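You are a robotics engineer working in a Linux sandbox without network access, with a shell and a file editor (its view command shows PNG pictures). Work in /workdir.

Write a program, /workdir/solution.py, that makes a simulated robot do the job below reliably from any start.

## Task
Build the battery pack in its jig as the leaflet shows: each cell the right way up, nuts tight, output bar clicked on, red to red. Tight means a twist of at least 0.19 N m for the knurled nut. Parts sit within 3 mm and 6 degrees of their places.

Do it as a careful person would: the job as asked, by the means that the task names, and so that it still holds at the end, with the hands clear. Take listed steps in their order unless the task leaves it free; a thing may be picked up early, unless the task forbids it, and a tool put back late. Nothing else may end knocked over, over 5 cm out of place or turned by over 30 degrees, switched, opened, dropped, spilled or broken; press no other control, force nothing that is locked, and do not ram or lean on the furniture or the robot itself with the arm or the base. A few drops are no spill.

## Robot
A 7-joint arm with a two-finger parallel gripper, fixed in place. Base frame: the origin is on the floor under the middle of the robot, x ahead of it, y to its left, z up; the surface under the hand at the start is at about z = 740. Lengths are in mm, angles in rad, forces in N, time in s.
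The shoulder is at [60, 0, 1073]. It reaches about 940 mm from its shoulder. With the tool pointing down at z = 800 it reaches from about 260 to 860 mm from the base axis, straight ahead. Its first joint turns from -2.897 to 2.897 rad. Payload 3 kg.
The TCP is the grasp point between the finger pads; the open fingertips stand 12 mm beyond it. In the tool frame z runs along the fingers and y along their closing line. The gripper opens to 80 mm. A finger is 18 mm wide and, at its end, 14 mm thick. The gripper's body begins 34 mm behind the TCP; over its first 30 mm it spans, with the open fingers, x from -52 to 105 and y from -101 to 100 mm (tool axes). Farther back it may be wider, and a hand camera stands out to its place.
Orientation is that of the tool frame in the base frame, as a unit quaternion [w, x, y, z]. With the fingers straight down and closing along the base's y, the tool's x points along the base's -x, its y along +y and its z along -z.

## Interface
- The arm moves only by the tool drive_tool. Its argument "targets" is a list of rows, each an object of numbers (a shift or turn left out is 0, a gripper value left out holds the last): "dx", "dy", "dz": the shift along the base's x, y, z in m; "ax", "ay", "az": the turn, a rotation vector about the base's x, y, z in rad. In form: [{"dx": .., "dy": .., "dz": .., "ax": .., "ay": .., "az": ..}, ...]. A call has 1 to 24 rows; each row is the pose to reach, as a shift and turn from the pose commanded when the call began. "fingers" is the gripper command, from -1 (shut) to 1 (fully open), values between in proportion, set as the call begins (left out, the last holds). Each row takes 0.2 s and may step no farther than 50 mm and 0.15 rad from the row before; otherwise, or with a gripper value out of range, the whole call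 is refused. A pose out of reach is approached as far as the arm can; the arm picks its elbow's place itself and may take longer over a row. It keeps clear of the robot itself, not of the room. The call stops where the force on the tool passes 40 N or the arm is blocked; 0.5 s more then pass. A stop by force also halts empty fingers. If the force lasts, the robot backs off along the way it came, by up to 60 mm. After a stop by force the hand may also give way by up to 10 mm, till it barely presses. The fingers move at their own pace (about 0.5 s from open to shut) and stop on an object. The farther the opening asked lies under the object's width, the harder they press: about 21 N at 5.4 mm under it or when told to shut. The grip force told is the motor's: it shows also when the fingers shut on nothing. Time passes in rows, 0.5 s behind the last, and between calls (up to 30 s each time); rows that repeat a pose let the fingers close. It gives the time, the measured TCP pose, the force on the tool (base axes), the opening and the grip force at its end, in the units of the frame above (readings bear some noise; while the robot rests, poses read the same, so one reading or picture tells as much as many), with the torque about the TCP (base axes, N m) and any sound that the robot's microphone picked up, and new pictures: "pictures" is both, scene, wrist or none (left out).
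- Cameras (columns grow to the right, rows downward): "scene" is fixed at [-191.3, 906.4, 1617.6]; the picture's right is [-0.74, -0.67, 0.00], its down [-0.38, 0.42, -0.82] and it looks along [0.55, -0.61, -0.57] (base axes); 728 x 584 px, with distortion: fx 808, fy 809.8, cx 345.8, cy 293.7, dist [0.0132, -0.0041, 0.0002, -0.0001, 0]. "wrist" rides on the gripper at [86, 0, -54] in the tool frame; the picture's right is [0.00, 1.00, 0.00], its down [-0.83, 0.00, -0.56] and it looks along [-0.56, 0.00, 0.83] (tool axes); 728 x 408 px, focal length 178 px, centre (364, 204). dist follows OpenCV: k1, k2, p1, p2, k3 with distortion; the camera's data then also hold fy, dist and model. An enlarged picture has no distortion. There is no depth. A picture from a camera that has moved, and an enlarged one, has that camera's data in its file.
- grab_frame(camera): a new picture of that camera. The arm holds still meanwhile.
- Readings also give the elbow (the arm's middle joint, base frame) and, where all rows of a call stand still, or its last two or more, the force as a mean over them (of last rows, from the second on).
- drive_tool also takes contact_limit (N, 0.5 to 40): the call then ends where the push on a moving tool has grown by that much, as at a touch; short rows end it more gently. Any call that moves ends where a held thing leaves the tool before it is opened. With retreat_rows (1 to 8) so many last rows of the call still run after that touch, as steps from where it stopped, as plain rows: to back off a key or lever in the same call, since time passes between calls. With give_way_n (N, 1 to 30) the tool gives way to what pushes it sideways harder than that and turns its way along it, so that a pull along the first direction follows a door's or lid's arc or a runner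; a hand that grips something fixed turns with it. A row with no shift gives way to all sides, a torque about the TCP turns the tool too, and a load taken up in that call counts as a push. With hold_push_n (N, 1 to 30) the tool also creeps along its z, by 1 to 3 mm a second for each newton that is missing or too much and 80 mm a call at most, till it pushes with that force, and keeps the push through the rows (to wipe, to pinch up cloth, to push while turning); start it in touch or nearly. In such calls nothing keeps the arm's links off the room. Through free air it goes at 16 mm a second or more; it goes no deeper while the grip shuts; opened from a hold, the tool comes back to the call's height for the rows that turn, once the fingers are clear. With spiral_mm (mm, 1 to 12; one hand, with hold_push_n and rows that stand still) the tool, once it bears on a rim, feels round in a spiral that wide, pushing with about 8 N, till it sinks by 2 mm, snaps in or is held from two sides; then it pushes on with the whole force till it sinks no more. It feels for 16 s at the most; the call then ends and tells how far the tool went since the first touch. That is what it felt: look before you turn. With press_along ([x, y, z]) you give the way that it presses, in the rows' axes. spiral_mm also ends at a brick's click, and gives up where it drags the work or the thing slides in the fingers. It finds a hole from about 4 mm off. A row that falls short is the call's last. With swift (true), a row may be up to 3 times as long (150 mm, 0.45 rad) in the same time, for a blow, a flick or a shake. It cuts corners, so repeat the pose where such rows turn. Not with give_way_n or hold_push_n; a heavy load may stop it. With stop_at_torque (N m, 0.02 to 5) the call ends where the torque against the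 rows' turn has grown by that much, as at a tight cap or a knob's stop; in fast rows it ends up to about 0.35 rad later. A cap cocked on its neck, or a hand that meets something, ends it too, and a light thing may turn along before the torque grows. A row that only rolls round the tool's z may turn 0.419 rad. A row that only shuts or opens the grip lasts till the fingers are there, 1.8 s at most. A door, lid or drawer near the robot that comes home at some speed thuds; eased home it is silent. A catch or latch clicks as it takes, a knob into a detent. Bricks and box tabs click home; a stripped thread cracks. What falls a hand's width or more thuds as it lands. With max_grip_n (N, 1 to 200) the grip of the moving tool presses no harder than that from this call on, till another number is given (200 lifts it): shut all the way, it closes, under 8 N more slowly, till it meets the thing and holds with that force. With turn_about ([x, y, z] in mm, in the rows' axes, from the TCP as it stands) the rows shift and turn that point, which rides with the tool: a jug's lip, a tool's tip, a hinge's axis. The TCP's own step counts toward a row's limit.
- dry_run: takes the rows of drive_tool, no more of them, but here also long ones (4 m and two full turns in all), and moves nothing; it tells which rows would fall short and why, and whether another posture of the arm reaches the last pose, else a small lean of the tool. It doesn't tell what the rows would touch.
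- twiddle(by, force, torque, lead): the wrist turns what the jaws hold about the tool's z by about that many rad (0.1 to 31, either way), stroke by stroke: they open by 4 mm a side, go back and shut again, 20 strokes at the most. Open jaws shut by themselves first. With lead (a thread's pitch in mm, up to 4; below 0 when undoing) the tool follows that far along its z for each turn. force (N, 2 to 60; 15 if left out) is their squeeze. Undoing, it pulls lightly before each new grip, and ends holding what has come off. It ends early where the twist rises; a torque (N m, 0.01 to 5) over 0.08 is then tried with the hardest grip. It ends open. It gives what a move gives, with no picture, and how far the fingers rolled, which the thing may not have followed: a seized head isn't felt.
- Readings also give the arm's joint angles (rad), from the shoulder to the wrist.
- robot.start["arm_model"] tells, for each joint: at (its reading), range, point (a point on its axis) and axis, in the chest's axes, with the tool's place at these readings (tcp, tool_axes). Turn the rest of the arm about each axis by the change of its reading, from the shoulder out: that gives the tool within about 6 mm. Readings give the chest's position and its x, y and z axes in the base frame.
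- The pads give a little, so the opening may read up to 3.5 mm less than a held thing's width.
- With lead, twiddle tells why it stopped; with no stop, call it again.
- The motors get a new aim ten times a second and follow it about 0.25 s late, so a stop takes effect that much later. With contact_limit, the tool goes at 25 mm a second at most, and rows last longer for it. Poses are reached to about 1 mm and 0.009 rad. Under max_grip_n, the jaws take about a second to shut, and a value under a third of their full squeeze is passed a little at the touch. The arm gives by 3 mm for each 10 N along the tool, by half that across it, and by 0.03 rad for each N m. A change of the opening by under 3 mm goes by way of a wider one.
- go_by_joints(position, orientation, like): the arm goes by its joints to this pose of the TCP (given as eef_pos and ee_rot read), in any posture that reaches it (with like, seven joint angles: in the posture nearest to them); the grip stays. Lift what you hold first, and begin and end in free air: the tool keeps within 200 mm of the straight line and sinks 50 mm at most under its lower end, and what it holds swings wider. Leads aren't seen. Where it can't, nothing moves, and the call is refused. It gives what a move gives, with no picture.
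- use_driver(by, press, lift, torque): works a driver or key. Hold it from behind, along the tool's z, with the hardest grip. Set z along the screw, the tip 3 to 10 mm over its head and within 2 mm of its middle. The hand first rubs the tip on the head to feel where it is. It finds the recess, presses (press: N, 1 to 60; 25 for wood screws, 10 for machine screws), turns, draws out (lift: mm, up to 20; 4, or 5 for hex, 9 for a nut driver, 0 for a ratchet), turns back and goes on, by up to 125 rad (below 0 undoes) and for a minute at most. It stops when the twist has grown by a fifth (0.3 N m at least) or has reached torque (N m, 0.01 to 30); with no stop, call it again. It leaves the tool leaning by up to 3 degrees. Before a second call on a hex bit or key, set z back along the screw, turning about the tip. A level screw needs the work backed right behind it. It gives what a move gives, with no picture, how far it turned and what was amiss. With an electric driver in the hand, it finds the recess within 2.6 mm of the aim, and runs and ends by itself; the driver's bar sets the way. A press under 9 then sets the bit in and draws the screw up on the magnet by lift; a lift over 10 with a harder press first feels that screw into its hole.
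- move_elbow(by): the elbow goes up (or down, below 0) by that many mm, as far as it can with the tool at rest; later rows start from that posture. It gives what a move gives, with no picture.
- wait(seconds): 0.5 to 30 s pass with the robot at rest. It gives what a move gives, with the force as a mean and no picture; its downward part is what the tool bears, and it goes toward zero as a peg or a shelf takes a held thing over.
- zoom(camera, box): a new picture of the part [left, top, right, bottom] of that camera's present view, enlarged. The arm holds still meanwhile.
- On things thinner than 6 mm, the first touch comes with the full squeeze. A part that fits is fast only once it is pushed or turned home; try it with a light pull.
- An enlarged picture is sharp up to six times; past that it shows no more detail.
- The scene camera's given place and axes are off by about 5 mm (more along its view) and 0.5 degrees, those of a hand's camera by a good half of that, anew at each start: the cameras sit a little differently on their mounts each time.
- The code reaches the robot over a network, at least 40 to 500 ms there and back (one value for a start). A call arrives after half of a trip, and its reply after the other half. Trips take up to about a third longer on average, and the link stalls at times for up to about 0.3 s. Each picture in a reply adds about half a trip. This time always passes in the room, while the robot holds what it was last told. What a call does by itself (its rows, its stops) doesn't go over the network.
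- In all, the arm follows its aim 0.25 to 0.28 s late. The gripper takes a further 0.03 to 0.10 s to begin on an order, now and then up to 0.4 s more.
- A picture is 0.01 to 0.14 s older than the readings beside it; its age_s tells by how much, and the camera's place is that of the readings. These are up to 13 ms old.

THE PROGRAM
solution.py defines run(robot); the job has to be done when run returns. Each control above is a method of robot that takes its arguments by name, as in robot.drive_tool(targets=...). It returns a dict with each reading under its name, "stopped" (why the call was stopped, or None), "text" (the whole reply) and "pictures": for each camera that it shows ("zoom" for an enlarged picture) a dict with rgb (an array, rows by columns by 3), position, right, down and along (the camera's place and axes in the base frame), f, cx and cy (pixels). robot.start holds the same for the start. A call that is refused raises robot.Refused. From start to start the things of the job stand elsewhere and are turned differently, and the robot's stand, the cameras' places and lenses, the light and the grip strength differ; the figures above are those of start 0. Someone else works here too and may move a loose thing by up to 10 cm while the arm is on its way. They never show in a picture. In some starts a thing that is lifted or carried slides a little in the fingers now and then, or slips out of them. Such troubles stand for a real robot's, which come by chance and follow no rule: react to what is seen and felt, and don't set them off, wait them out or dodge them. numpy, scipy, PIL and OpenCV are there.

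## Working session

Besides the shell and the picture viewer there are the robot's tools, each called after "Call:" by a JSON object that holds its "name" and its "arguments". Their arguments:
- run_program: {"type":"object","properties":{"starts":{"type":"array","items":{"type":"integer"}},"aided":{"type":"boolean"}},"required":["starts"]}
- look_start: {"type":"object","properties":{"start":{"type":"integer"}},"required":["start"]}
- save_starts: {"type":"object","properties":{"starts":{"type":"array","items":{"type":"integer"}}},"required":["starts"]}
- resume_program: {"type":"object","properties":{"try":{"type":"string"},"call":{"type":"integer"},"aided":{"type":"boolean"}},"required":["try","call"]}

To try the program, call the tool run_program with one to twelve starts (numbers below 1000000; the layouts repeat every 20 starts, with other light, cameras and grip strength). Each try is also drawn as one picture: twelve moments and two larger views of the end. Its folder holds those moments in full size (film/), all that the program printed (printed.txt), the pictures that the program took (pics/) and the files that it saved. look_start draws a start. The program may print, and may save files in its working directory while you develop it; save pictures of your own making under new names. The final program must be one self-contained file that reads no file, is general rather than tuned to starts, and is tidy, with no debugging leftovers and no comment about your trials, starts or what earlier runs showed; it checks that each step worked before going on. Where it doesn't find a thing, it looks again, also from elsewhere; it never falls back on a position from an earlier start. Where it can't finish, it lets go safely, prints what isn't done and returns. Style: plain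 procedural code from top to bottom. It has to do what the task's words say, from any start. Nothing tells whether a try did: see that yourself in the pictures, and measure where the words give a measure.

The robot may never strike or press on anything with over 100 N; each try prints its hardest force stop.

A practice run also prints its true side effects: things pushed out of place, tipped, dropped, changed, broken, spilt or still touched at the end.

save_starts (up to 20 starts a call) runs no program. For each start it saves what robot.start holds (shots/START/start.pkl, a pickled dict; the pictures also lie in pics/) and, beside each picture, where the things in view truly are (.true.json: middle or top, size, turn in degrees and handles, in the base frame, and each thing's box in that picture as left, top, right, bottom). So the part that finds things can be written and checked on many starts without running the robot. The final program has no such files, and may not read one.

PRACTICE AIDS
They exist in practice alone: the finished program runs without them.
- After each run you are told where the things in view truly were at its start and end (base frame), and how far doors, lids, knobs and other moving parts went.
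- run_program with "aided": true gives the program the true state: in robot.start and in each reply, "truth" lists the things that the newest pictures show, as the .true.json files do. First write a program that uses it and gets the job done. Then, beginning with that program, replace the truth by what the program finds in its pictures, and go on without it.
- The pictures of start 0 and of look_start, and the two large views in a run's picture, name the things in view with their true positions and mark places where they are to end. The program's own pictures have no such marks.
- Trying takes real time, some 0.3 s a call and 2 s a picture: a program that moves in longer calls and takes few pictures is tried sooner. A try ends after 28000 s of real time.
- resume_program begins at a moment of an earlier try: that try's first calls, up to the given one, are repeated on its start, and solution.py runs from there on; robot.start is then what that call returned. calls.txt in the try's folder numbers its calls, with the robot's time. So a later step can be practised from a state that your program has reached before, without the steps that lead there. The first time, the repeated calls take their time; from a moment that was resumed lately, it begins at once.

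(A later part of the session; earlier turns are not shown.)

Call:
{"name": "run_program", "arguments": {"starts": [0,1,2,3,4,5,6,7,8,9]}}

```text
start 0: the program ran to its end; ended at 9 s after 6 calls; force stops 0; side effects: none; picture: runs/007_start0/film.png
truly, at the start (base frame, mm): lithium cell middle [608.0, 538.0, 775.0], turned 73.0 degrees; lithium cell middle [549.0, 345.0, 780.0], turned -89.0 degrees; lithium cell middle [492.0, 392.0, 780.0], turned -89.0 degrees; lithium cell middle [547.0, 439.0, 780.0], turned -89.0 degrees; lithium cell middle [493.0, 298.0, 780.0], turned -89.0 degrees; lithium cell middle [548.0, 392.0, 780.0], turned -89.0 degrees; lithium cell middle [493.0, 345.0, 780.0], turned -89.0 degrees; lithium cell middle [549.0, 298.0, 780.0], turned -89.0 degrees; upper holder middle [734.0, 342.0, 749.0], turned -79.0 degrees; red bus bar middle [465.0, -223.0, 753.0], turned -58.0 degrees; blue bus bar middle [460.0, -35.0, 753.0], turned -131.0 degrees; black bus bar middle [592.0, -176.0, 759.0], turned -81.0 degrees; pack lid middle [727.0, -155.0, 756.0], turned -81.0 degrees; knurled nut middle [666.0, -215.0, 753.0], turned -81.0 degrees; knurled nut middle [629.0, -308.0, 751.0], turned 20.0 degrees; output bar middle [650.0, -114.0, 760.0], turned -81.0 degrees
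truly, at the end (base frame, mm): lithium cell middle [608.0, 538.0, 775.0], turned 73.0 degrees; lithium cell middle [549.0, 345.0, 780.0], turned -89.0 degrees; lithium cell middle [492.0, 392.0, 780.0], turned -89.0 degrees; lithium cell middle [547.0, 439.0, 780.0], turned -89.0 degrees; lithium cell middle [493.0, 298.0, 780.0], turned -89.0 degrees; lithium cell middle [548.0, 392.0, 780.0], turned -89.0 degrees; lithium cell middle [493.0, 345.0, 780.0], turned -89.0 degrees; lithium cell middle [549.0, 298.0, 780.0], turned -89.0 degrees; upper holder middle [734.0, 342.0, 749.0], turned -79.0 degrees; red bus bar middle [465.0, -223.0, 753.0], turned -58.0 degrees; blue bus bar middle [460.0, -35.0, 753.0], turned -131.0 degrees; black bus bar middle [592.0, -176.0, 759.0], turned -81.0 degrees; pack lid middle [727.0, -155.0, 756.0], turned -81.0 degrees; knurled nut middle [666.0, -215.0, 753.0], turned -81.0 degrees; knurled nut middle [629.0, -308.0, 751.0], turned 20.0 degrees; output bar middle [650.0, -114.0, 760.0], turned -81.0 degrees
 t 2.8 p [ 627.7 -266.6 1117. ] err [-2.4 -0.8  1. ] [-1. -3. -3.] F [0.1, 0.0, -1.0] T [0.0, -0.02, 0.0] gap 79.9 0.0 
 t 5.9 p [ 685.7   89.9 1117.9] err [2.8 2.4 1.9] [-4.  1. -2.] F [-0.3, -0.1, -0.6] T [0.0, 0.0, -0.03] gap 79.9 0.0 
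 t 8.8 p [ 539.4  403.6 1116.8] err [-2.4 -0.7  0.8] [-1. -2. -0.] F [0.1, 0.1, 0.4] T [0.02, 0.0, -0.02] gap 79.9 0.1

start 1: the program ran to its end; ended at 10 s after 6 calls; force stops 0; side effects: none; picture: runs/007_start1/film.png
truly, at the start (base frame, mm): lithium cell middle [525.0, 381.0, 775.0], turned 167.0 degrees; lithium cell middle [707.0, 315.0, 780.0], turned -87.0 degrees; lithium cell middle [649.0, 359.0, 780.0], turned -87.0 degrees; lithium cell middle [703.0, 409.0, 780.0], turned -87.0 degrees; lithium cell middle [582.0, 110.0, 775.0], turned 140.0 degrees; lithium cell middle [705.0, 362.0, 780.0], turned -87.0 degrees; lithium cell middle [651.0, 312.0, 780.0], turned -87.0 degrees; lithium cell middle [710.0, 268.0, 780.0], turned -87.0 degrees; upper holder middle [822.0, 149.0, 749.0], turned -104.0 degrees; red bus bar middle [670.0, -291.0, 759.0], turned -89.0 degrees; blue bus bar middle [477.0, 8.0, 753.0], turned -143.0 degrees; black bus bar middle [669.0, -226.0, 759.0], turned -89.0 degrees; pack lid middle [806.0, -222.0, 756.0], turned -89.0 degrees; knurled nut middle [688.0, -337.0, 753.0], turned 58.0 degrees; knurled nut middle [800.0, -359.0, 751.0], turned 169.0 degrees; output bar middle [737.0, -157.0, 760.0], turned 93.0 degrees
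truly, at the end (base frame, mm): lithium cell middle [525.0, 381.0, 775.0], turned 167.0 degrees; lithium cell middle [707.0, 315.0, 780.0], turned -87.0 degrees; lithium cell middle [649.0, 359.0, 780.0], turned -87.0 degrees; lithium cell middle [703.0, 409.0, 780.0], turned -87.0 degrees; lithium cell middle [582.0, 110.0, 775.0], turned 140.0 degrees; lithium cell middle [705.0, 362.0, 780.0], turned -87.0 degrees; lithium cell middle [651.0, 312.0, 780.0], turned -87.0 degrees; lithium cell middle [710.0, 268.0, 780.0], turned -87.0 degrees; upper holder middle [822.0, 149.0, 749.0], turned -104.0 degrees; red bus bar middle [670.0, -291.0, 759.0], turned -89.0 degrees; blue bus bar middle [477.0, 8.0, 753.0], turned -143.0 degrees; black bus bar middle [669.0, -226.0, 759.0], turned -89.0 degrees; pack lid middle [806.0, -222.0, 756.0], turned -89.0 degrees; knurled nut middle [688.0, -337.0, 753.0], turned 58.0 degrees; knurled nut middle [800.0, -359.0, 751.0], turned 169.0 degrees; output bar middle [737.0, -157.0, 760.0], turned 93.0 degrees
 t 3.5 p [ 631.1 -269.4 1115.4] err [ 1.  -3.6 -0.6] [-2. -1.  4.] F [-0.2, -0.3, 0.3] T [0.01, -0.01, 0.0] gap 80.2 0.0 
 t 6.9 p [ 684.3   89.4 1113.6] err [ 1.4  1.9 -2.4] [-3.  3. -4.] F [-0.1, -0.7, -0.2] T [0.0, -0.01, 0.02] gap 80.2 0.1 
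 t 9.9 p [ 563.7  355.6 1115.9] err [ 21.9 -48.7  -0.1] [  0.  -1. -88.] F [0.8, 0.2, 0.3] T [-0.08, 0.01, 0.02] gap 80.2 0.0 out of reach, approached as far as the arm can: row 8 (row 8: joint 1 at its end (1 is at the shoulder); short by 16.0 mm and 0.035 rad)

start 2: the program ran to its end; ended at 9 s after 6 calls; force stops 0; side effects: none; picture: runs/007_start2/film.png
truly, at the start (base frame, mm): lithium cell middle [617.0, 459.0, 775.0], turned -32.0 degrees; lithium cell middle [648.0, 302.0, 780.0], turned -90.0 degrees; lithium cell middle [592.0, 349.0, 780.0], turned -90.0 degrees; lithium cell middle [648.0, 396.0, 780.0], turned -90.0 degrees; lithium cell middle [528.0, 139.0, 775.0], turned -46.0 degrees; lithium cell middle [648.0, 349.0, 780.0], turned -90.0 degrees; lithium cell middle [592.0, 302.0, 780.0], turned -90.0 degrees; lithium cell middle [648.0, 255.0, 780.0], turned -90.0 degrees; upper holder middle [837.0, 371.0, 749.0], turned -4.0 degrees; red bus bar middle [552.0, -317.0, 757.0], turned -104.0 degrees; blue bus bar middle [576.0, -94.0, 759.0], turned 3.0 degrees; black bus bar middle [532.0, -201.0, 759.0], turned 73.0 degrees; pack lid middle [718.0, -203.0, 756.0], turned -99.0 degrees; knurled nut middle [641.0, -242.0, 753.0], turned -99.0 degrees; knurled nut middle [819.0, -256.0, 747.0], turned 17.0 degrees; output bar middle [658.0, -140.0, 760.0], turned -99.0 degrees
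truly, at the end (base frame, mm): lithium cell middle [617.0, 459.0, 775.0], turned -32.0 degrees; lithium cell middle [648.0, 302.0, 780.0], turned -90.0 degrees; lithium cell middle [592.0, 349.0, 780.0], turned -90.0 degrees; lithium cell middle [648.0, 396.0, 780.0], turned -90.0 degrees; lithium cell middle [528.0, 139.0, 775.0], turned -46.0 degrees; lithium cell middle [648.0, 349.0, 780.0], turned -90.0 degrees; lithium cell middle [592.0, 302.0, 780.0], turned -90.0 degrees; lithium cell middle [648.0, 255.0, 780.0], turned -90.0 degrees; upper holder middle [837.0, 371.0, 749.0], turned -4.0 degrees; red bus bar middle [552.0, -317.0, 757.0], turned -104.0 degrees; blue bus bar middle [576.0, -94.0, 759.0], turned 3.0 degrees; black bus bar middle [532.0, -201.0, 759.0], turned 73.0 degrees; pack lid middle [718.0, -203.0, 756.0], turned -99.0 degrees; knurled nut middle [641.0, -242.0, 753.0], turned -99.0 degrees; knurled nut middle [819.0, -256.0, 747.0], turned 17.0 degrees; output bar middle [658.0, -140.0, 760.0], turned -99.0 degrees
 t 2.2 p [ 630.2 -263.6 1115.9] err [ 0.1  2.2 -0.1] [-0. -1. -1.] F [-0.9, 0.0, -0.8] T [-0.01, -0.02, 0.01] gap 80.1 0.0 
 t 5.3 p [ 681.5   88.4 1115.7] err [-1.4  0.9 -0.3] [-0. -3. -2.] F [1.2, 0.1, 0.7] T [0.04, -0.01, 0.03] gap 80.1 0.1 
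 t 8.4 p [ 541.9  406.6 1116.5] err [0.1 2.3 0.5] [-3. -3. -4.] F [-0.3, -0.3, 0.0] T [-0.01, 0.0, -0.02] gap 80.1 0.1

start 3: the program ran to its end; ended at 12 s after 6 calls; force stops 0; side effects: none; picture: runs/007_start3/film.png
truly, at the start (base frame, mm): lithium cell middle [642.0, 546.0, 780.0], turned -90.0 degrees; lithium cell middle [698.0, 452.0, 780.0], turned -90.0 degrees; lithium cell middle [642.0, 499.0, 780.0], turned -90.0 degrees; lithium cell middle [698.0, 546.0, 780.0], turned -90.0 degrees; lithium cell middle [569.0, 278.0, 775.0], turned 132.0 degrees; lithium cell middle [776.0, 443.0, 775.0], turned 124.0 degrees; lithium cell middle [642.0, 452.0, 780.0], turned -90.0 degrees; lithium cell middle [698.0, 405.0, 780.0], turned -90.0 degrees; upper holder middle [639.0, 661.0, 749.0], turned 18.0 degrees; red bus bar middle [624.0, -127.0, 759.0], turned 152.0 degrees; blue bus bar middle [652.0, 67.0, 759.0], turned -139.0 degrees; black bus bar middle [665.0, -34.0, 759.0], turned -93.0 degrees; pack lid middle [802.0, -42.0, 756.0], turned -93.0 degrees; knurled nut middle [729.0, -123.0, 753.0], turned 138.0 degrees; knurled nut middle [735.0, -221.0, 747.0], turned -36.0 degrees; output bar middle [735.0, 15.0, 760.0], turned -93.0 degrees
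truly, at the end (base frame, mm): lithium cell middle [642.0, 546.0, 780.0], turned -90.0 degrees; lithium cell middle [698.0, 452.0, 780.0], turned -90.0 degrees; lithium cell middle [642.0, 499.0, 780.0], turned -90.0 degrees; lithium cell middle [698.0, 546.0, 780.0], turned -90.0 degrees; lithium cell middle [569.0, 278.0, 775.0], turned 132.0 degrees; lithium cell middle [776.0, 443.0, 775.0], turned 124.0 degrees; lithium cell middle [642.0, 452.0, 780.0], turned -90.0 degrees; lithium cell middle [698.0, 405.0, 780.0], turned -90.0 degrees; upper holder middle [639.0, 661.0, 749.0], turned 18.0 degrees; red bus bar middle [624.0, -127.0, 759.0], turned 152.0 degrees; blue bus bar middle [652.0, 67.0, 759.0], turned -139.0 degrees; black bus bar middle [665.0, -34.0, 759.0], turned -93.0 degrees; pack lid middle [802.0, -42.0, 756.0], turned -93.0 degrees; knurled nut middle [729.0, -123.0, 753.0], turned 138.0 degrees; knurled nut middle [735.0, -221.0, 747.0], turned -36.0 degrees; output bar middle [735.0, 15.0, 760.0], turned -93.0 degrees
 t 4.8 p [ 629.1 -264.7 1112.7] err [-1.   1.1 -3.3] [ 5.  4. -1.] F [0.9, 0.3, 0.3] T [0.01, 0.02, -0.01] gap 79.9 0.0 
 t 7.8 p [ 680.7   89.9 1115.2] err [-2.2  2.4 -0.8] [-3. -3.  2.] F [0.0, 0.3, -0.5] T [0.02, 0.02, -0.03] gap 79.9 0.1 
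 t 11.4 p [ 541.5  402.3 1115.9] err [-0.3 -2.  -0.1] [-1. -2. -0.] F [-0.3, 0.3, 0.3] T [0.01, 0.01, -0.01] gap 79.9 0.0

start 4: the program ran to its end; ended at 9 s after 6 calls; force stops 0; side effects: none; picture: runs/007_start4/film.png
truly, at the start (base frame, mm): lithium cell middle [430.0, 462.0, 775.0], turned -56.0 degrees; lithium cell middle [661.0, 352.0, 780.0], turned -92.0 degrees; lithium cell middle [607.0, 400.0, 780.0], turned -92.0 degrees; lithium cell middle [664.0, 446.0, 780.0], turned -92.0 degrees; lithium cell middle [547.0, 166.0, 775.0], turned -50.0 degrees; lithium cell middle [663.0, 399.0, 780.0], turned -92.0 degrees; lithium cell middle [605.0, 353.0, 780.0], turned -92.0 degrees; lithium cell middle [659.0, 305.0, 780.0], turned -92.0 degrees; upper holder middle [758.0, 251.0, 749.0], turned -89.0 degrees; red bus bar middle [468.0, -162.0, 753.0], turned 23.0 degrees; blue bus bar middle [441.0, -14.0, 753.0], turned 103.0 degrees; black bus bar middle [634.0, -194.0, 759.0], turned -100.0 degrees; pack lid middle [764.0, -176.0, 756.0], turned -90.0 degrees; knurled nut middle [694.0, -226.0, 753.0], turned -90.0 degrees; knurled nut middle [672.0, -270.0, 753.0], turned -69.0 degrees; output bar middle [694.0, -123.0, 760.0], turned -90.0 degrees
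truly, at the end (base frame, mm): lithium cell middle [430.0, 462.0, 775.0], turned -56.0 degrees; lithium cell middle [661.0, 352.0, 780.0], turned -92.0 degrees; lithium cell middle [607.0, 400.0, 780.0], turned -92.0 degrees; lithium cell middle [664.0, 446.0, 780.0], turned -92.0 degrees; lithium cell middle [547.0, 166.0, 775.0], turned -50.0 degrees; lithium cell middle [663.0, 399.0, 780.0], turned -92.0 degrees; lithium cell middle [605.0, 353.0, 780.0], turned -92.0 degrees; lithium cell middle [659.0, 305.0, 780.0], turned -92.0 degrees; upper holder middle [758.0, 251.0, 749.0], turned -89.0 degrees; red bus bar middle [468.0, -162.0, 753.0], turned 23.0 degrees; blue bus bar middle [441.0, -14.0, 753.0], turned 103.0 degrees; black bus bar middle [634.0, -194.0, 759.0], turned -100.0 degrees; pack lid middle [764.0, -176.0, 756.0], turned -90.0 degrees; knurled nut middle [694.0, -226.0, 753.0], turned -90.0 degrees; knurled nut middle [672.0, -270.0, 753.0], turned -69.0 degrees; output bar middle [694.0, -123.0, 760.0], turned -90.0 degrees
 t 2.4 p [ 628.5 -266.7 1116.1] err [-1.6 -0.9  0.1] [ 6. -0.  2.] F [-0.6, -0.3, -0.3] T [-0.01, 0.02, 0.03] gap 80.1 0.1 
 t 5.9 p [ 683.9   87.9 1116.8] err [1.  0.4 0.8] [-4. -1.  0.] F [-0.3, 0.4, 0.4] T [0.02, -0.02, 0.0] gap 80.1 0.0 
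 t 8.6 p [ 541.9  403.7 1116.9] err [ 0.1 -0.6  0.9] [-0.  2. -1.] F [1.1, 0.1, 1.4] T [0.0, 0.04, 0.0] gap 80.1 0.0

start 5: the program ran to its end; ended at 11 s after 6 calls; force stops 0; side effects: none; picture: runs/007_start5/film.png
truly, at the start (base frame, mm): lithium cell middle [466.0, 386.0, 775.0], turned -120.0 degrees; lithium cell middle [633.0, 346.0, 780.0], turned -90.0 degrees; lithium cell middle [578.0, 393.0, 780.0], turned -90.0 degrees; lithium cell middle [634.0, 440.0, 780.0], turned -90.0 degrees; lithium cell middle [444.0, 265.0, 775.0], turned -119.0 degrees; lithium cell middle [634.0, 393.0, 780.0], turned -90.0 degrees; lithium cell middle [577.0, 346.0, 780.0], turned -90.0 degrees; lithium cell middle [633.0, 299.0, 780.0], turned -90.0 degrees; upper holder middle [734.0, 383.0, 749.0], turned 73.0 degrees; red bus bar middle [548.0, -222.0, 757.0], turned 86.0 degrees; blue bus bar middle [608.0, -63.0, 759.0], turned 177.0 degrees; black bus bar middle [497.0, -135.0, 753.0], turned -44.0 degrees; pack lid middle [763.0, -159.0, 756.0], turned -97.0 degrees; knurled nut middle [687.0, -200.0, 753.0], turned -97.0 degrees; knurled nut middle [647.0, -249.0, 753.0], turned -100.0 degrees; output bar middle [695.0, -51.0, 760.0], turned -110.0 degrees
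truly, at the end (base frame, mm): lithium cell middle [466.0, 386.0, 775.0], turned -120.0 degrees; lithium cell middle [633.0, 346.0, 780.0], turned -90.0 degrees; lithium cell middle [578.0, 393.0, 780.0], turned -90.0 degrees; lithium cell middle [634.0, 440.0, 780.0], turned -90.0 degrees; lithium cell middle [444.0, 265.0, 775.0], turned -119.0 degrees; lithium cell middle [634.0, 393.0, 780.0], turned -90.0 degrees; lithium cell middle [577.0, 346.0, 780.0], turned -90.0 degrees; lithium cell middle [633.0, 299.0, 780.0], turned -90.0 degrees; upper holder middle [734.0, 383.0, 749.0], turned 73.0 degrees; red bus bar middle [548.0, -222.0, 757.0], turned 86.0 degrees; blue bus bar middle [608.0, -63.0, 759.0], turned 177.0 degrees; black bus bar middle [497.0, -135.0, 753.0], turned -44.0 degrees; pack lid middle [763.0, -159.0, 756.0], turned -97.0 degrees; knurled nut middle [687.0, -200.0, 753.0], turned -97.0 degrees; knurled nut middle [647.0, -249.0, 753.0], turned -100.0 degrees; output bar middle [695.0, -51.0, 760.0], turned -110.0 degrees
 t 4.4 p [ 631.4 -264.3 1115.2] err [ 1.3  1.5 -0.8] [-2.  1. -2.] F [-0.3, 0.2, 0.1] T [-0.05, 0.02, -0.01] gap 80.0 0.0 
 t 7.6 p [ 684.2   88.5 1116.6] err [1.3 1.  0.6] [-4.  1. -2.] F [-0.1, -0.8, -0.1] T [0.04, -0.01, 0.0] gap 80.0 0.1 
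 t 10.8 p [ 544.9  404.7 1117.4] err [3.1 0.4 1.4] [-1. -2. -0.] F [0.0, -0.6, 0.8] T [0.0, 0.0, -0.01] gap 80.0 0.1

start 6: the program ran to its end; ended at 8 s after 6 calls; force stops 0; side effects: none; picture: runs/007_start6/film.png
truly, at the start (base frame, mm): lithium cell middle [642.0, 494.0, 775.0], turned 159.0 degrees; lithium cell middle [601.0, 262.0, 775.0], turned -101.0 degrees; lithium cell middle [422.0, 373.0, 780.0], turned -108.0 degrees; lithium cell middle [490.0, 401.0, 780.0], turned -108.0 degrees; lithium cell middle [356.0, 271.0, 775.0], turned -53.0 degrees; lithium cell middle [475.0, 356.0, 780.0], turned -108.0 degrees; lithium cell middle [408.0, 328.0, 780.0], turned -108.0 degrees; lithium cell middle [447.0, 266.0, 780.0], turned -108.0 degrees; upper holder middle [683.0, 200.0, 749.0], turned 89.0 degrees; red bus bar middle [402.0, -241.0, 753.0], turned -69.0 degrees; blue bus bar middle [394.0, -51.0, 753.0], turned 103.0 degrees; black bus bar middle [560.0, -142.0, 759.0], turned -91.0 degrees; pack lid middle [697.0, -145.0, 756.0], turned -91.0 degrees; knurled nut middle [628.0, -222.0, 753.0], turned 168.0 degrees; knurled nut middle [698.0, -346.0, 747.0], turned 59.0 degrees; output bar middle [628.0, -90.0, 760.0], turned -91.0 degrees
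truly, at the end (base frame, mm): lithium cell middle [642.0, 494.0, 775.0], turned 159.0 degrees; lithium cell middle [601.0, 262.0, 775.0], turned -101.0 degrees; lithium cell middle [422.0, 373.0, 780.0], turned -108.0 degrees; lithium cell middle [490.0, 401.0, 780.0], turned -108.0 degrees; lithium cell middle [356.0, 271.0, 775.0], turned -53.0 degrees; lithium cell middle [475.0, 356.0, 780.0], turned -108.0 degrees; lithium cell middle [408.0, 328.0, 780.0], turned -108.0 degrees; lithium cell middle [447.0, 266.0, 780.0], turned -108.0 degrees; upper holder middle [683.0, 200.0, 749.0], turned 89.0 degrees; red bus bar middle [402.0, -241.0, 753.0], turned -69.0 degrees; blue bus bar middle [394.0, -51.0, 753.0], turned 103.0 degrees; black bus bar middle [560.0, -142.0, 759.0], turned -91.0 degrees; pack lid middle [697.0, -145.0, 756.0], turned -91.0 degrees; knurled nut middle [628.0, -222.0, 753.0], turned 168.0 degrees; knurled nut middle [698.0, -346.0, 747.0], turned 59.0 degrees; output bar middle [628.0, -90.0, 760.0], turned -91.0 degrees
 t 2.1 p [ 629.9 -265.  1114.3] err [-0.2  0.8 -1.7] [ 1. -1. -1.] F [0.7, -0.2, -0.3] T [0.0, 0.0, 0.02] gap 80.0 0.0 
 t 5.0 p [ 683.3   87.6 1115.7] err [ 0.4  0.1 -0.3] [ 3. -0.  3.] F [0.0, -0.6, 0.0] T [-0.03, -0.02, -0.02] gap 80.0 0.1 
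 t 7.8 p [ 541.5  406.8 1117.4] err [-0.3  2.5  1.4] [-2. -5.  0.] F [0.0, -0.1, 0.3] T [0.01, 0.0, 0.0] gap 80.0 0.0

start 7: the program ran to its end; ended at 11 s after 6 calls; force stops 0; side effects: none; picture: runs/007_start7/film.png
truly, at the start (base frame, mm): lithium cell middle [522.0, 514.0, 775.0], turned 174.0 degrees; lithium cell middle [648.0, 402.0, 780.0], turned -90.0 degrees; lithium cell middle [592.0, 449.0, 780.0], turned -90.0 degrees; lithium cell middle [648.0, 496.0, 780.0], turned -90.0 degrees; lithium cell middle [494.0, 206.0, 775.0], turned -101.0 degrees; lithium cell middle [648.0, 449.0, 780.0], turned -90.0 degrees; lithium cell middle [592.0, 402.0, 780.0], turned -90.0 degrees; lithium cell middle [648.0, 355.0, 780.0], turned -90.0 degrees; upper holder middle [791.0, 405.0, 749.0], turned -115.0 degrees; red bus bar middle [608.0, -180.0, 759.0], turned -166.0 degrees; blue bus bar middle [512.0, 2.0, 757.0], turned 109.0 degrees; black bus bar middle [543.0, -107.0, 759.0], turned -114.0 degrees; pack lid middle [716.0, -77.0, 756.0], turned -87.0 degrees; knurled nut middle [649.0, -130.0, 753.0], turned -87.0 degrees; knurled nut middle [698.0, -275.0, 747.0], turned 38.0 degrees; output bar middle [644.0, -28.0, 760.0], turned -87.0 degrees
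truly, at the end (base frame, mm): lithium cell middle [522.0, 514.0, 775.0], turned 174.0 degrees; lithium cell middle [648.0, 402.0, 780.0], turned -90.0 degrees; lithium cell middle [592.0, 449.0, 780.0], turned -90.0 degrees; lithium cell middle [648.0, 496.0, 780.0], turned -90.0 degrees; lithium cell middle [494.0, 206.0, 775.0], turned -101.0 degrees; lithium cell middle [648.0, 449.0, 780.0], turned -90.0 degrees; lithium cell middle [592.0, 402.0, 780.0], turned -90.0 degrees; lithium cell middle [648.0, 355.0, 780.0], turned -90.0 degrees; upper holder middle [791.0, 405.0, 749.0], turned -115.0 degrees; red bus bar middle [608.0, -180.0, 759.0], turned -166.0 degrees; blue bus bar middle [512.0, 2.0, 757.0], turned 109.0 degrees; black bus bar middle [543.0, -107.0, 759.0], turned -114.0 degrees; pack lid middle [716.0, -77.0, 756.0], turned -87.0 degrees; knurled nut middle [649.0, -130.0, 753.0], turned -87.0 degrees; knurled nut middle [698.0, -275.0, 747.0], turned 38.0 degrees; output bar middle [644.0, -28.0, 760.0], turned -87.0 degrees
 t 3.4 p [ 629.5 -270.  1117. ] err [-0.6 -4.2  1. ] [5. 2. 5.] F [-0.3, 1.0, -0.5] T [0.03, -0.02, -0.01] gap 80.2 0.0 
 t 6.5 p [ 684.1   88.7 1117. ] err [1.2 1.2 1. ] [-6. -1.  2.] F [-0.5, -0.2, 0.2] T [0.01, 0.02, -0.01] gap 80.2 0.1 
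 t 10.3 p [ 542.5  400.8 1115.4] err [ 0.7 -3.5 -0.6] [-0.  2. -2.] F [1.2, -1.2, 0.1] T [-0.04, 0.03, 0.02] gap 80.2 0.2

start 8: the program ran to its end; ended at 11 s after 6 calls; force stops 0; side effects: none; picture: runs/007_start8/film.png
truly, at the start (base frame, mm): lithium cell middle [522.0, 285.0, 775.0], turned 2.0 degrees; lithium cell middle [710.0, 321.0, 780.0], turned -90.0 degrees; lithium cell middle [654.0, 368.0, 780.0], turned -90.0 degrees; lithium cell middle [710.0, 415.0, 780.0], turned -90.0 degrees; lithium cell middle [576.0, 208.0, 775.0], turned 12.0 degrees; lithium cell middle [710.0, 368.0, 780.0], turned -90.0 degrees; lithium cell middle [654.0, 321.0, 780.0], turned -90.0 degrees; lithium cell middle [710.0, 274.0, 780.0], turned -90.0 degrees; upper holder middle [795.0, 300.0, 749.0], turned -90.0 degrees; red bus bar middle [650.0, -331.0, 758.0], turned 135.0 degrees; blue bus bar middle [655.0, -98.0, 759.0], turned 10.0 degrees; black bus bar middle [636.0, -188.0, 759.0], turned 116.0 degrees; pack lid middle [793.0, -193.0, 756.0], turned -91.0 degrees; knurled nut middle [711.0, -230.0, 753.0], turned 88.0 degrees; knurled nut middle [813.0, -358.0, 747.0], turned -40.0 degrees; output bar middle [724.0, -138.0, 760.0], turned -91.0 degrees
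truly, at the end (base frame, mm): lithium cell middle [522.0, 285.0, 775.0], turned 2.0 degrees; lithium cell middle [710.0, 321.0, 780.0], turned -90.0 degrees; lithium cell middle [654.0, 368.0, 780.0], turned -90.0 degrees; lithium cell middle [710.0, 415.0, 780.0], turned -90.0 degrees; lithium cell middle [576.0, 208.0, 775.0], turned 12.0 degrees; lithium cell middle [710.0, 368.0, 780.0], turned -90.0 degrees; lithium cell middle [654.0, 321.0, 780.0], turned -90.0 degrees; lithium cell middle [710.0, 274.0, 780.0], turned -90.0 degrees; upper holder middle [795.0, 300.0, 749.0], turned -90.0 degrees; red bus bar middle [650.0, -331.0, 758.0], turned 135.0 degrees; blue bus bar middle [655.0, -98.0, 759.0], turned 10.0 degrees; black bus bar middle [636.0, -188.0, 759.0], turned 116.0 degrees; pack lid middle [793.0, -193.0, 756.0], turned -91.0 degrees; knurled nut middle [711.0, -230.0, 753.0], turned 88.0 degrees; knurled nut middle [813.0, -358.0, 747.0], turned -40.0 degrees; output bar middle [724.0, -138.0, 760.0], turned -91.0 degrees
 t 3.3 p [ 630.9 -266.6 1115.9] err [ 0.8 -0.8 -0.1] [ 0. -1.  4.] F [-0.3, 1.4, -0.6] T [-0.03, 0.01, 0.01] gap 80.0 0.1 
 t 6.9 p [ 680.1   88.5 1117.2] err [-2.8  1.   1.2] [-3. -3.  2.] F [-0.6, -0.4, -1.1] T [-0.01, -0.01, 0.01] gap 80.0 0.1 
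 t 10.4 p [ 542.4  405.2 1116.3] err [0.6 0.9 0.3] [-5. -2. -2.] F [-1.3, 0.4, -0.8] T [-0.03, -0.01, -0.01] gap 80.0 0.2

start 9: the program ran to its end; ended at 8 s after 6 calls; force stops 0; side effects: none; picture: runs/007_start9/film.png
truly, at the start (base frame, mm): lithium cell middle [454.0, 410.0, 775.0], turned -118.0 degrees; lithium cell middle [659.0, 325.0, 780.0], turned -63.0 degrees; lithium cell middle [587.0, 341.0, 780.0], turned -63.0 degrees; lithium cell middle [616.0, 409.0, 780.0], turned -63.0 degrees; lithium cell middle [448.0, 121.0, 775.0], turned -59.0 degrees; lithium cell middle [637.0, 367.0, 780.0], turned -63.0 degrees; lithium cell middle [609.0, 299.0, 780.0], turned -63.0 degrees; lithium cell middle [680.0, 283.0, 780.0], turned -63.0 degrees; upper holder middle [685.0, 87.0, 749.0], turned 76.0 degrees; red bus bar middle [380.0, -293.0, 753.0], turned -57.0 degrees; blue bus bar middle [495.0, -106.0, 759.0], turned -93.0 degrees; black bus bar middle [459.0, -183.0, 759.0], turned -8.0 degrees; pack lid middle [628.0, -193.0, 756.0], turned -93.0 degrees; knurled nut middle [555.0, -239.0, 753.0], turned -93.0 degrees; knurled nut middle [511.0, -371.0, 747.0], turned -20.0 degrees; output bar middle [561.0, -136.0, 760.0], turned -93.0 degrees
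truly, at the end (base frame, mm): lithium cell middle [454.0, 410.0, 775.0], turned -118.0 degrees; lithium cell middle [659.0, 325.0, 780.0], turned -63.0 degrees; lithium cell middle [587.0, 341.0, 780.0], turned -63.0 degrees; lithium cell middle [616.0, 409.0, 780.0], turned -63.0 degrees; lithium cell middle [448.0, 121.0, 775.0], turned -59.0 degrees; lithium cell middle [637.0, 367.0, 780.0], turned -63.0 degrees; lithium cell middle [609.0, 299.0, 780.0], turned -63.0 degrees; lithium cell middle [680.0, 283.0, 780.0], turned -63.0 degrees; upper holder middle [685.0, 87.0, 749.0], turned 76.0 degrees; red bus bar middle [380.0, -293.0, 753.0], turned -57.0 degrees; blue bus bar middle [495.0, -106.0, 759.0], turned -93.0 degrees; black bus bar middle [459.0, -183.0, 759.0], turned -8.0 degrees; pack lid middle [628.0, -193.0, 756.0], turned -93.0 degrees; knurled nut middle [555.0, -239.0, 753.0], turned -93.0 degrees; knurled nut middle [511.0, -371.0, 747.0], turned -20.0 degrees; output bar middle [561.0, -136.0, 760.0], turned -93.0 degrees
 t 2.2 p [ 631.2 -266.  1115.4] err [ 1.1 -0.2 -0.6] [ 4. -2.  1.] F [0.2, -0.8, 0.1] T [0.0, -0.01, -0.01] gap 80.0 0.1 
 t 5.1 p [ 684.1   89.3 1115.3] err [ 1.2  1.8 -0.7] [2. 2. 1.] F [0.3, 0.6, -0.4] T [0.0, 0.01, 0.0] gap 80.0 0.1 
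 t 8.0 p [ 540.8  404.5 1116.2] err [-1.   0.2  0.2] [ 0.  1. -1.] F [0.0, 0.4, 0.0] T [-0.01, 0.02, 0.02] gap 80.0 0.0
```

```bash
cd /workdir; ls runs
```

```text
002_start0
003_start0
004_start0
005_start0
006_start0
007_start0
007_start1
007_start2
007_start3
007_start4
007_start5
007_start6
007_start7
007_start8
007_start9
```

```bash
cd /workdir; ls; ls dev runs; cat dev/base.py; cat dev/eng.py; cat dev/util.py; cat solution.py | tail -30
```

```text
dev
pics
runs
shots
solution.py
start0
dev:
base.py
cal1.npy
cal1.py
cal2.py
eng.py
f_black.png
f_blue.png
f_cellm.png
f_cellp.png
f_lid.png
f_nut.png
f_out.png
f_red.png
f_upper.png
fin_a.png
fin_b.png
geo.py
geo2.py
m1.png
m2.png
m3.png
mont.py
util.py

runs:
002_start0
003_start0
004_start0
005_start0
006_start0
007_start0
007_start1
007_start2
007_start3
007_start4
007_start5
007_start6
007_start7
007_start8
007_start9
import numpy as np, pickle, cv2
from scipy.spatial.transform import Rotation as Rot
DOWN = np.diag([-1.,1,-1])
def rz(a): return Rot.from_rotvec([0,0,a]).as_matrix()
def ry(a): return Rot.from_rotvec([0,a,0]).as_matrix()
def tool_R(yaw, tilt=0): return rz(yaw) @ ry(-tilt) @ DOWN
S={}
LOG=[]
def note(r):
    if 'eef_pos' in r:
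        S['p']=np.array(r['eef_pos'],float); q=r['ee_rot']
        S['R']=Rot.from_quat([q[1],q[2],q[3],q[0]]).as_matrix(); S['r']=r
    return r
def short(r):
    return ' | '.join(l for l in r['text'].split('\n') if not l.startswith(('chest','elbow')))
def move(robot,p,R=None,step=40,via=None,verbose=True,**kw):
    R=S['R'] if R is None else R
    for k in range(6):
        d=np.array(p,float)-S['p']; w=Rot.from_matrix(R@S['R'].T).as_rotvec()
        n=int(max(1,np.ceil(np.linalg.norm(d)/step),np.ceil(np.linalg.norm(w)/0.14)))
        rows=[dict(zip(('dx','dy','dz','ax','ay','az'),map(float,np.r_[d/1000,w]*(i+1)/n))) for i in range(min(n,24))]
        r=note(robot.drive_tool(targets=rows,**kw))
        if verbose: print('move',np.round(p,1),short(r))
        if n<=24 or r['stopped']: break
    return r
def proj(c,P):
    d=np.asarray(P,float)-c['position']
    z=d@c['along']
    return np.stack([c['cx']+c['f']*(d@c['right'])/z,c['cy']+c['f']*(d@c['down'])/z],-1)
def shot(robot,P,rad,cam='wrist'):
    c=robot.grab_frame(camera=cam)['pictures'][cam]
    u,v=proj(c,P); dist=(np.array(P)-c['position'])@c['along']
    H,W=c['rgb'].shape[:2]
    hh=max(H/12,rad*c['f']/dist); hw=hh*W/H
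    u=np.clip(u,hw,W-hw); v=np.clip(v,hh,H-hh)
    r=robot.zoom(camera=cam,box=[int(u-hw),int(v-hh),int(u+hw),int(v+hh)])
    z=r['pictures']['zoom']
    print('zoom',[int(u-hw),int(v-hh),int(u+hw),int(v+hh)],r['text'],z['f'],z['cx'],z['cy'],z['rgb'].shape)
    return z
def sync(): S['c']=S['p'].copy(); S['cR']=S['R'].copy()
def rep(s,r):
    extra=[l for l in r['text'].split('\n') if not l.startswith(('chest','elbow','clock','eef_pos','ee_rot','wrist_force','ft_torque','finger_gap','grasp_force','joint'))]
    print(s,'t',r['clock'],'p',S['p'],'err',np.round(S['p']-S['c'],1),np.round(1000*Rot.from_matrix(S['R']@S['cR'].T).as_rotvec()),'F',r['wrist_force'],'T',r['ft_torque'],'gap',r['finger_gap'],r['grasp_force'],'|'.join(extra))
def go(robot,p=None,R=None,d=None,step=40,hold=0,tag='',**kw):
    R=S['cR'] if R is None else R
    p=S['c']+(0 if d is None else np.array(d,float)) if p is None else np.array(p,float)
    d=p-S['c']; w=Rot.from_matrix(R@S['cR'].T).as_rotvec()
    n=int(max(1,np.ceil(np.linalg.norm(d)/step),np.ceil(np.linalg.norm(w)/0.14)))
    t=[dict(zip(('dx','dy','dz','ax','ay','az'),map(float,np.r_[d/1000,w]*min(1,(i+1)/n)))) for i in range(n+hold)]
    S['c']=p; S['cR']=R
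    r=note(robot.drive_tool(targets=t,**kw)); rep(tag,r)
    if r['stopped'] or 'hold_push_n' in kw or 'give_way_n' in kw: sync()
    return r
def op(mm): return mm/40-1
def wz(robot,box=(243,170,485,306)): return robot.zoom(camera='wrist',box=list(box))
def sz(robot,P,rad=60):
    c=S['scene'];u,v=proj(c,P);hh=max(49,rad*c['f']/((np.array(P)-c['position'])@c['along']));hw=hh*728/584
    return robot.zoom(camera='scene',box=[int(u-hw),int(v-hh),int(u+hw),int(v+hh)])
def begin(robot):
    note(robot.start); sync(); S['scene']=robot.start.get('pictures',{}).get('scene') or robot.grab_frame(camera='scene')['pictures']['scene']
import numpy as np, cv2
from scipy.spatial.transform import Rotation as Rot
from scipy.spatial import ConvexHull
from scipy.optimize import least_squares
def pose(p=(0,0,0),w=(0,0,0)):
    T=np.eye(4);T[:3,:3]=Rot.from_rotvec(w).as_matrix();T[:3,3]=p;return T
def camT(c):
    T=np.eye(4);R=np.c_[c['right'],c['down'],c['along']]
    U,_,V=np.linalg.svd(R);T[:3,:3]=U@V;T[:3,3]=c['position'];return T
def app(T,P): return P@T[:3,:3].T+T[:3,3]
def pix(c,Q): return np.c_[c['cx']+c['f']*Q[:,0]/Q[:,2],c['cy']+c['f']*Q[:,1]/Q[:,2]]
def ring(x,y,z,r,n=24):
    a=(np.arange(n)+.5)*2*np.pi/n
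    return np.c_[x+r*np.cos(a),y+r*np.sin(a),np.full(n,z),-np.sin(a),np.cos(a),np.zeros(n)]
def seg(a,b,n):
    a=np.array(a,float);b=np.array(b,float);t=((np.arange(n)+1)/(n+1))[:,None]
    return np.c_[a+(b-a)*t,np.tile((b-a)/np.linalg.norm(b-a),(n,1))]
def poly(pts,z,n):
    return np.vstack([seg((*pts[i],z),(*pts[(i+1)%len(pts)],z),n) for i in range(len(pts))])
def rect(a,b,x=0,y=0): return [(x-a,y-b),(x+a,y-b),(x+a,y+b),(x-a,y+b)]
def prism(pts,z0,z1):
    P=np.array([(*p,z) for p in pts for z in (z0,z1)],float)
    return np.unique(np.round(ConvexHull(P).equations,6),axis=0)
def cyl(x,y,r,z0,z1): return prism(ring(x,y,0,r,12)[:,:2],z0,z1)
def hidden(P,eye,solids,m=0.4):
    out=np.zeros(len(P),bool)
    for E in solids:
        a=P@E[:,:3].T+E[:,3]+m; d=(eye-P)@E[:,:3].T
        t=-a/np.where(abs(d)<1e-9,1e-9,d)
        lo=np.where(d<0,t,0).max(1);hi=np.where(d>=0,t,1).min(1)
        out|=np.maximum(lo,0)<np.minimum(hi,1)
    return out
def rod(x,y,r,z0,z1,eye,n=8):
    d=eye[:2]-[x,y];L=np.linalg.norm(d);a=np.arctan2(d[1],d[0]);b=np.arccos(min(1,r/L))
    return np.vstack([seg((x+r*np.cos(a+s*b),y+r*np.sin(a+s*b),z0),(x+r*np.cos(a+s*b),y+r*np.sin(a+s*b),z1),n) for s in (1,-1)])
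def search(c,uv,n,R):
    if 'im' not in c: c['im']=cv2.GaussianBlur(np.sqrt(c['rgb'].astype(np.float32)*255),(0,0),0.8)
    s=np.arange(-R-1,R+1.01,0.5);t=np.c_[-n[:,1],n[:,0]]
    prof=0
    for k in (-1.5,0,1.5):
        X=(uv+t*k)[:,None,:]+n[:,None,:]*s[None,:,None]
        prof=prof+cv2.remap(c['im'],X[...,0].astype(np.float32),X[...,1].astype(np.float32),cv2.INTER_LINEAR,borderMode=cv2.BORDER_REPLICATE)/3
    g=np.linalg.norm(prof[:,2:]-prof[:,:-2],axis=2);s=s[1:-1]
    pk=(g[:,1:-1]>=g[:,2:])&(g[:,1:-1]>g[:,:-2])
    sc=np.minimum(g[:,1:-1],12)*pk*np.exp(-0.5*(s[1:-1]/(0.6*R))**2)
    i=sc.argmax(1)+1;k=np.arange(len(uv))
    a,b,cc=g[k,i-1],g[k,i],g[k,i+1]
    off=s[i]+0.25*(a-cc)/np.minimum(a-2*b+cc,-1e-6)
    return np.clip(off,-R,R),np.where(sc.max(1)>0,b,0)
def gfit(fun,x0,views,Rs,free=None,solids=None,prior=None,minG=2.5,draw=None):
    """fun(x,i)-> (samples in part frame, T camera<-part)"""
    x=np.array(x0,float);free=np.arange(len(x)) if free is None else np.array(free)
    for R in Rs:
        obs=[]
        for i,c in enumerate(views):
            Sm,T=fun(x,i);Q=app(T,Sm[:,:3]);uv=pix(c,Q)
            t=pix(c,app(T,Sm[:,:3]+0.1*Sm[:,3:6]))-uv;t/=np.linalg.norm(t,axis=1)[:,None];n=np.c_[-t[:,1],t[:,0]]
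            H,W=c['rgb'].shape[:2]
            ok=(uv[:,0]>4)&(uv[:,0]<W-5)&(uv[:,1]>4)&(uv[:,1]<H-5)
            if solids: ok&=~hidden(Sm[:,:3],np.linalg.inv(T)[:3,3],solids)
            off,g=search(c,uv,n,R);vis=ok.copy();ok&=g>minG
            obs.append((ok,(uv+n*off[:,None])[ok],n[ok],vis))
        def res(y,split=False):
            z=x.copy();z[free]=y;out=[]
            for i,c in enumerate(views):
                Sm,T=fun(z,i);ok,m,n,_=obs[i]
                out.append(((pix(c,app(T,Sm[ok,:3]))-m)*n).sum(1))
            if split:return out
            if prior is not None: out.append(prior(z))
            return np.concatenate(out)
        r=least_squares(res,x[free],loss='cauchy',f_scale=max(0.4,R/6),x_scale='jac',max_nfev=15)
        x[free]=r.x
    rs=res(r.x,True)
    print('median px',np.round([np.median(abs(q)) for q in rs],2))
    if draw:
        ims=[]
        for i,c in enumerate(views):
            Sm,T=fun(x,i);uv=pix(c,app(T,Sm[:,:3]));im=c['rgb'][:,:,::-1].copy();ok,m,n,vis=obs[i]
            good=np.zeros(len(uv),bool);good[ok]=abs(rs[i])<1
            for p,gd in zip(uv[vis],good[vis]): cv2.circle(im,tuple(int(v) for v in p*16),16,(0,255,0) if gd else (255,0,255),-1,cv2.LINE_AA,4)
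            ims.append(im)
        from mont import mont
        mont(ims[:8],draw,2)
    return x
import json, cv2, numpy as np, glob
def load(path):
    c=json.load(open(path[:-4]+'.json'))
    for k in ('position','right','down','along'): c[k]=np.array(c[k],float)
    c['rgb']=cv2.imread(path)[:,:,::-1].copy()
    return c
def ray(c,u,v):
    d=c['along']+c['right']*(u-c['cx'])/c['f']+c['down']*(v-c['cy'])/c['f']
    return d/np.linalg.norm(d)
def tri(obs):
    A=np.zeros((3,3));b=np.zeros(3)
    for c,u,v in obs:
        d=ray(c,u,v);M=np.eye(3)-np.outer(d,d);A+=M;b+=M@c['position']
    p=np.linalg.solve(A,b)
    res=[np.linalg.norm(np.cross(p-c['position'],ray(c,u,v))) for c,u,v in obs]
    return np.round(p,1),np.round(res,1)
    r=robot.zoom(camera=cam,box=[int(u-hw),int(v-hh),int(u+hw),int(v+hh)])
    z=r['pictures']['zoom']
    print('zoom',[int(u-hw),int(v-hh),int(u+hw),int(v+hh)],r['text'],z['f'],z['cx'],z['cy'],z['rgb'].shape)
    return z
def sync(): S['c']=S['p'].copy(); S['cR']=S['R'].copy()
def rep(s,r):
    extra=[l for l in r['text'].split('\n') if not l.startswith(('chest','elbow','clock','eef_pos','ee_rot','wrist_force','ft_torque','finger_gap','grasp_force','joint'))]
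    print(s,'t',r['clock'],'p',S['p'],'err',np.round(S['p']-S['c'],1),np.round(1000*Rot.from_matrix(S['R']@S['cR'].T).as_rotvec()),'F',r['wrist_force'],'T',r['ft_torque'],'gap',r['finger_gap'],r['grasp_force'],'|'.join(extra))
def go(robot,p=None,R=None,d=None,step=40,hold=0,tag='',**kw):
    R=S['cR'] if R is None else R
    p=S['c']+(0 if d is None else np.array(d,float)) if p is None else np.array(p,float)
    d=p-S['c']; w=Rot.from_matrix(R@S['cR'].T).as_rotvec()
    n=int(max(1,np.ceil(np.linalg.norm(d)/step),np.ceil(np.linalg.norm(w)/0.14)))
    t=[dict(zip(('dx','dy','dz','ax','ay','az'),map(float,np.r_[d/1000,w]*min(1,(i+1)/n)))) for i in range(n+hold)]
    S['c']=p; S['cR']=R
    r=note(robot.drive_tool(targets=t,**kw)); rep(tag,r)
    if r['stopped'] or 'hold_push_n' in kw or 'give_way_n' in kw: sync()
    return r
def op(mm): return mm/40-1
def wz(robot,box=(243,170,485,306)): return robot.zoom(camera='wrist',box=list(box))
def sz(robot,P,rad=60):
    c=S['scene'];u,v=proj(c,P);hh=max(49,rad*c['f']/((np.array(P)-c['position'])@c['along']));hw=hh*728/584
    return robot.zoom(camera='scene',box=[int(u-hw),int(v-hh),int(u+hw),int(v+hh)])
def begin(robot):
    note(robot.start); sync(); S['scene']=robot.start.get('pictures',{}).get('scene') or robot.grab_frame(camera='scene')['pictures']['scene']
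def run(robot):
    begin(robot)
    for az in np.radians([-25,8,40]):
        go(robot,[60+629*np.cos(az),629*np.sin(az),1116],tool_R(az,-0.26),hold=1)
        wz(robot,(121,0,607,272))
```

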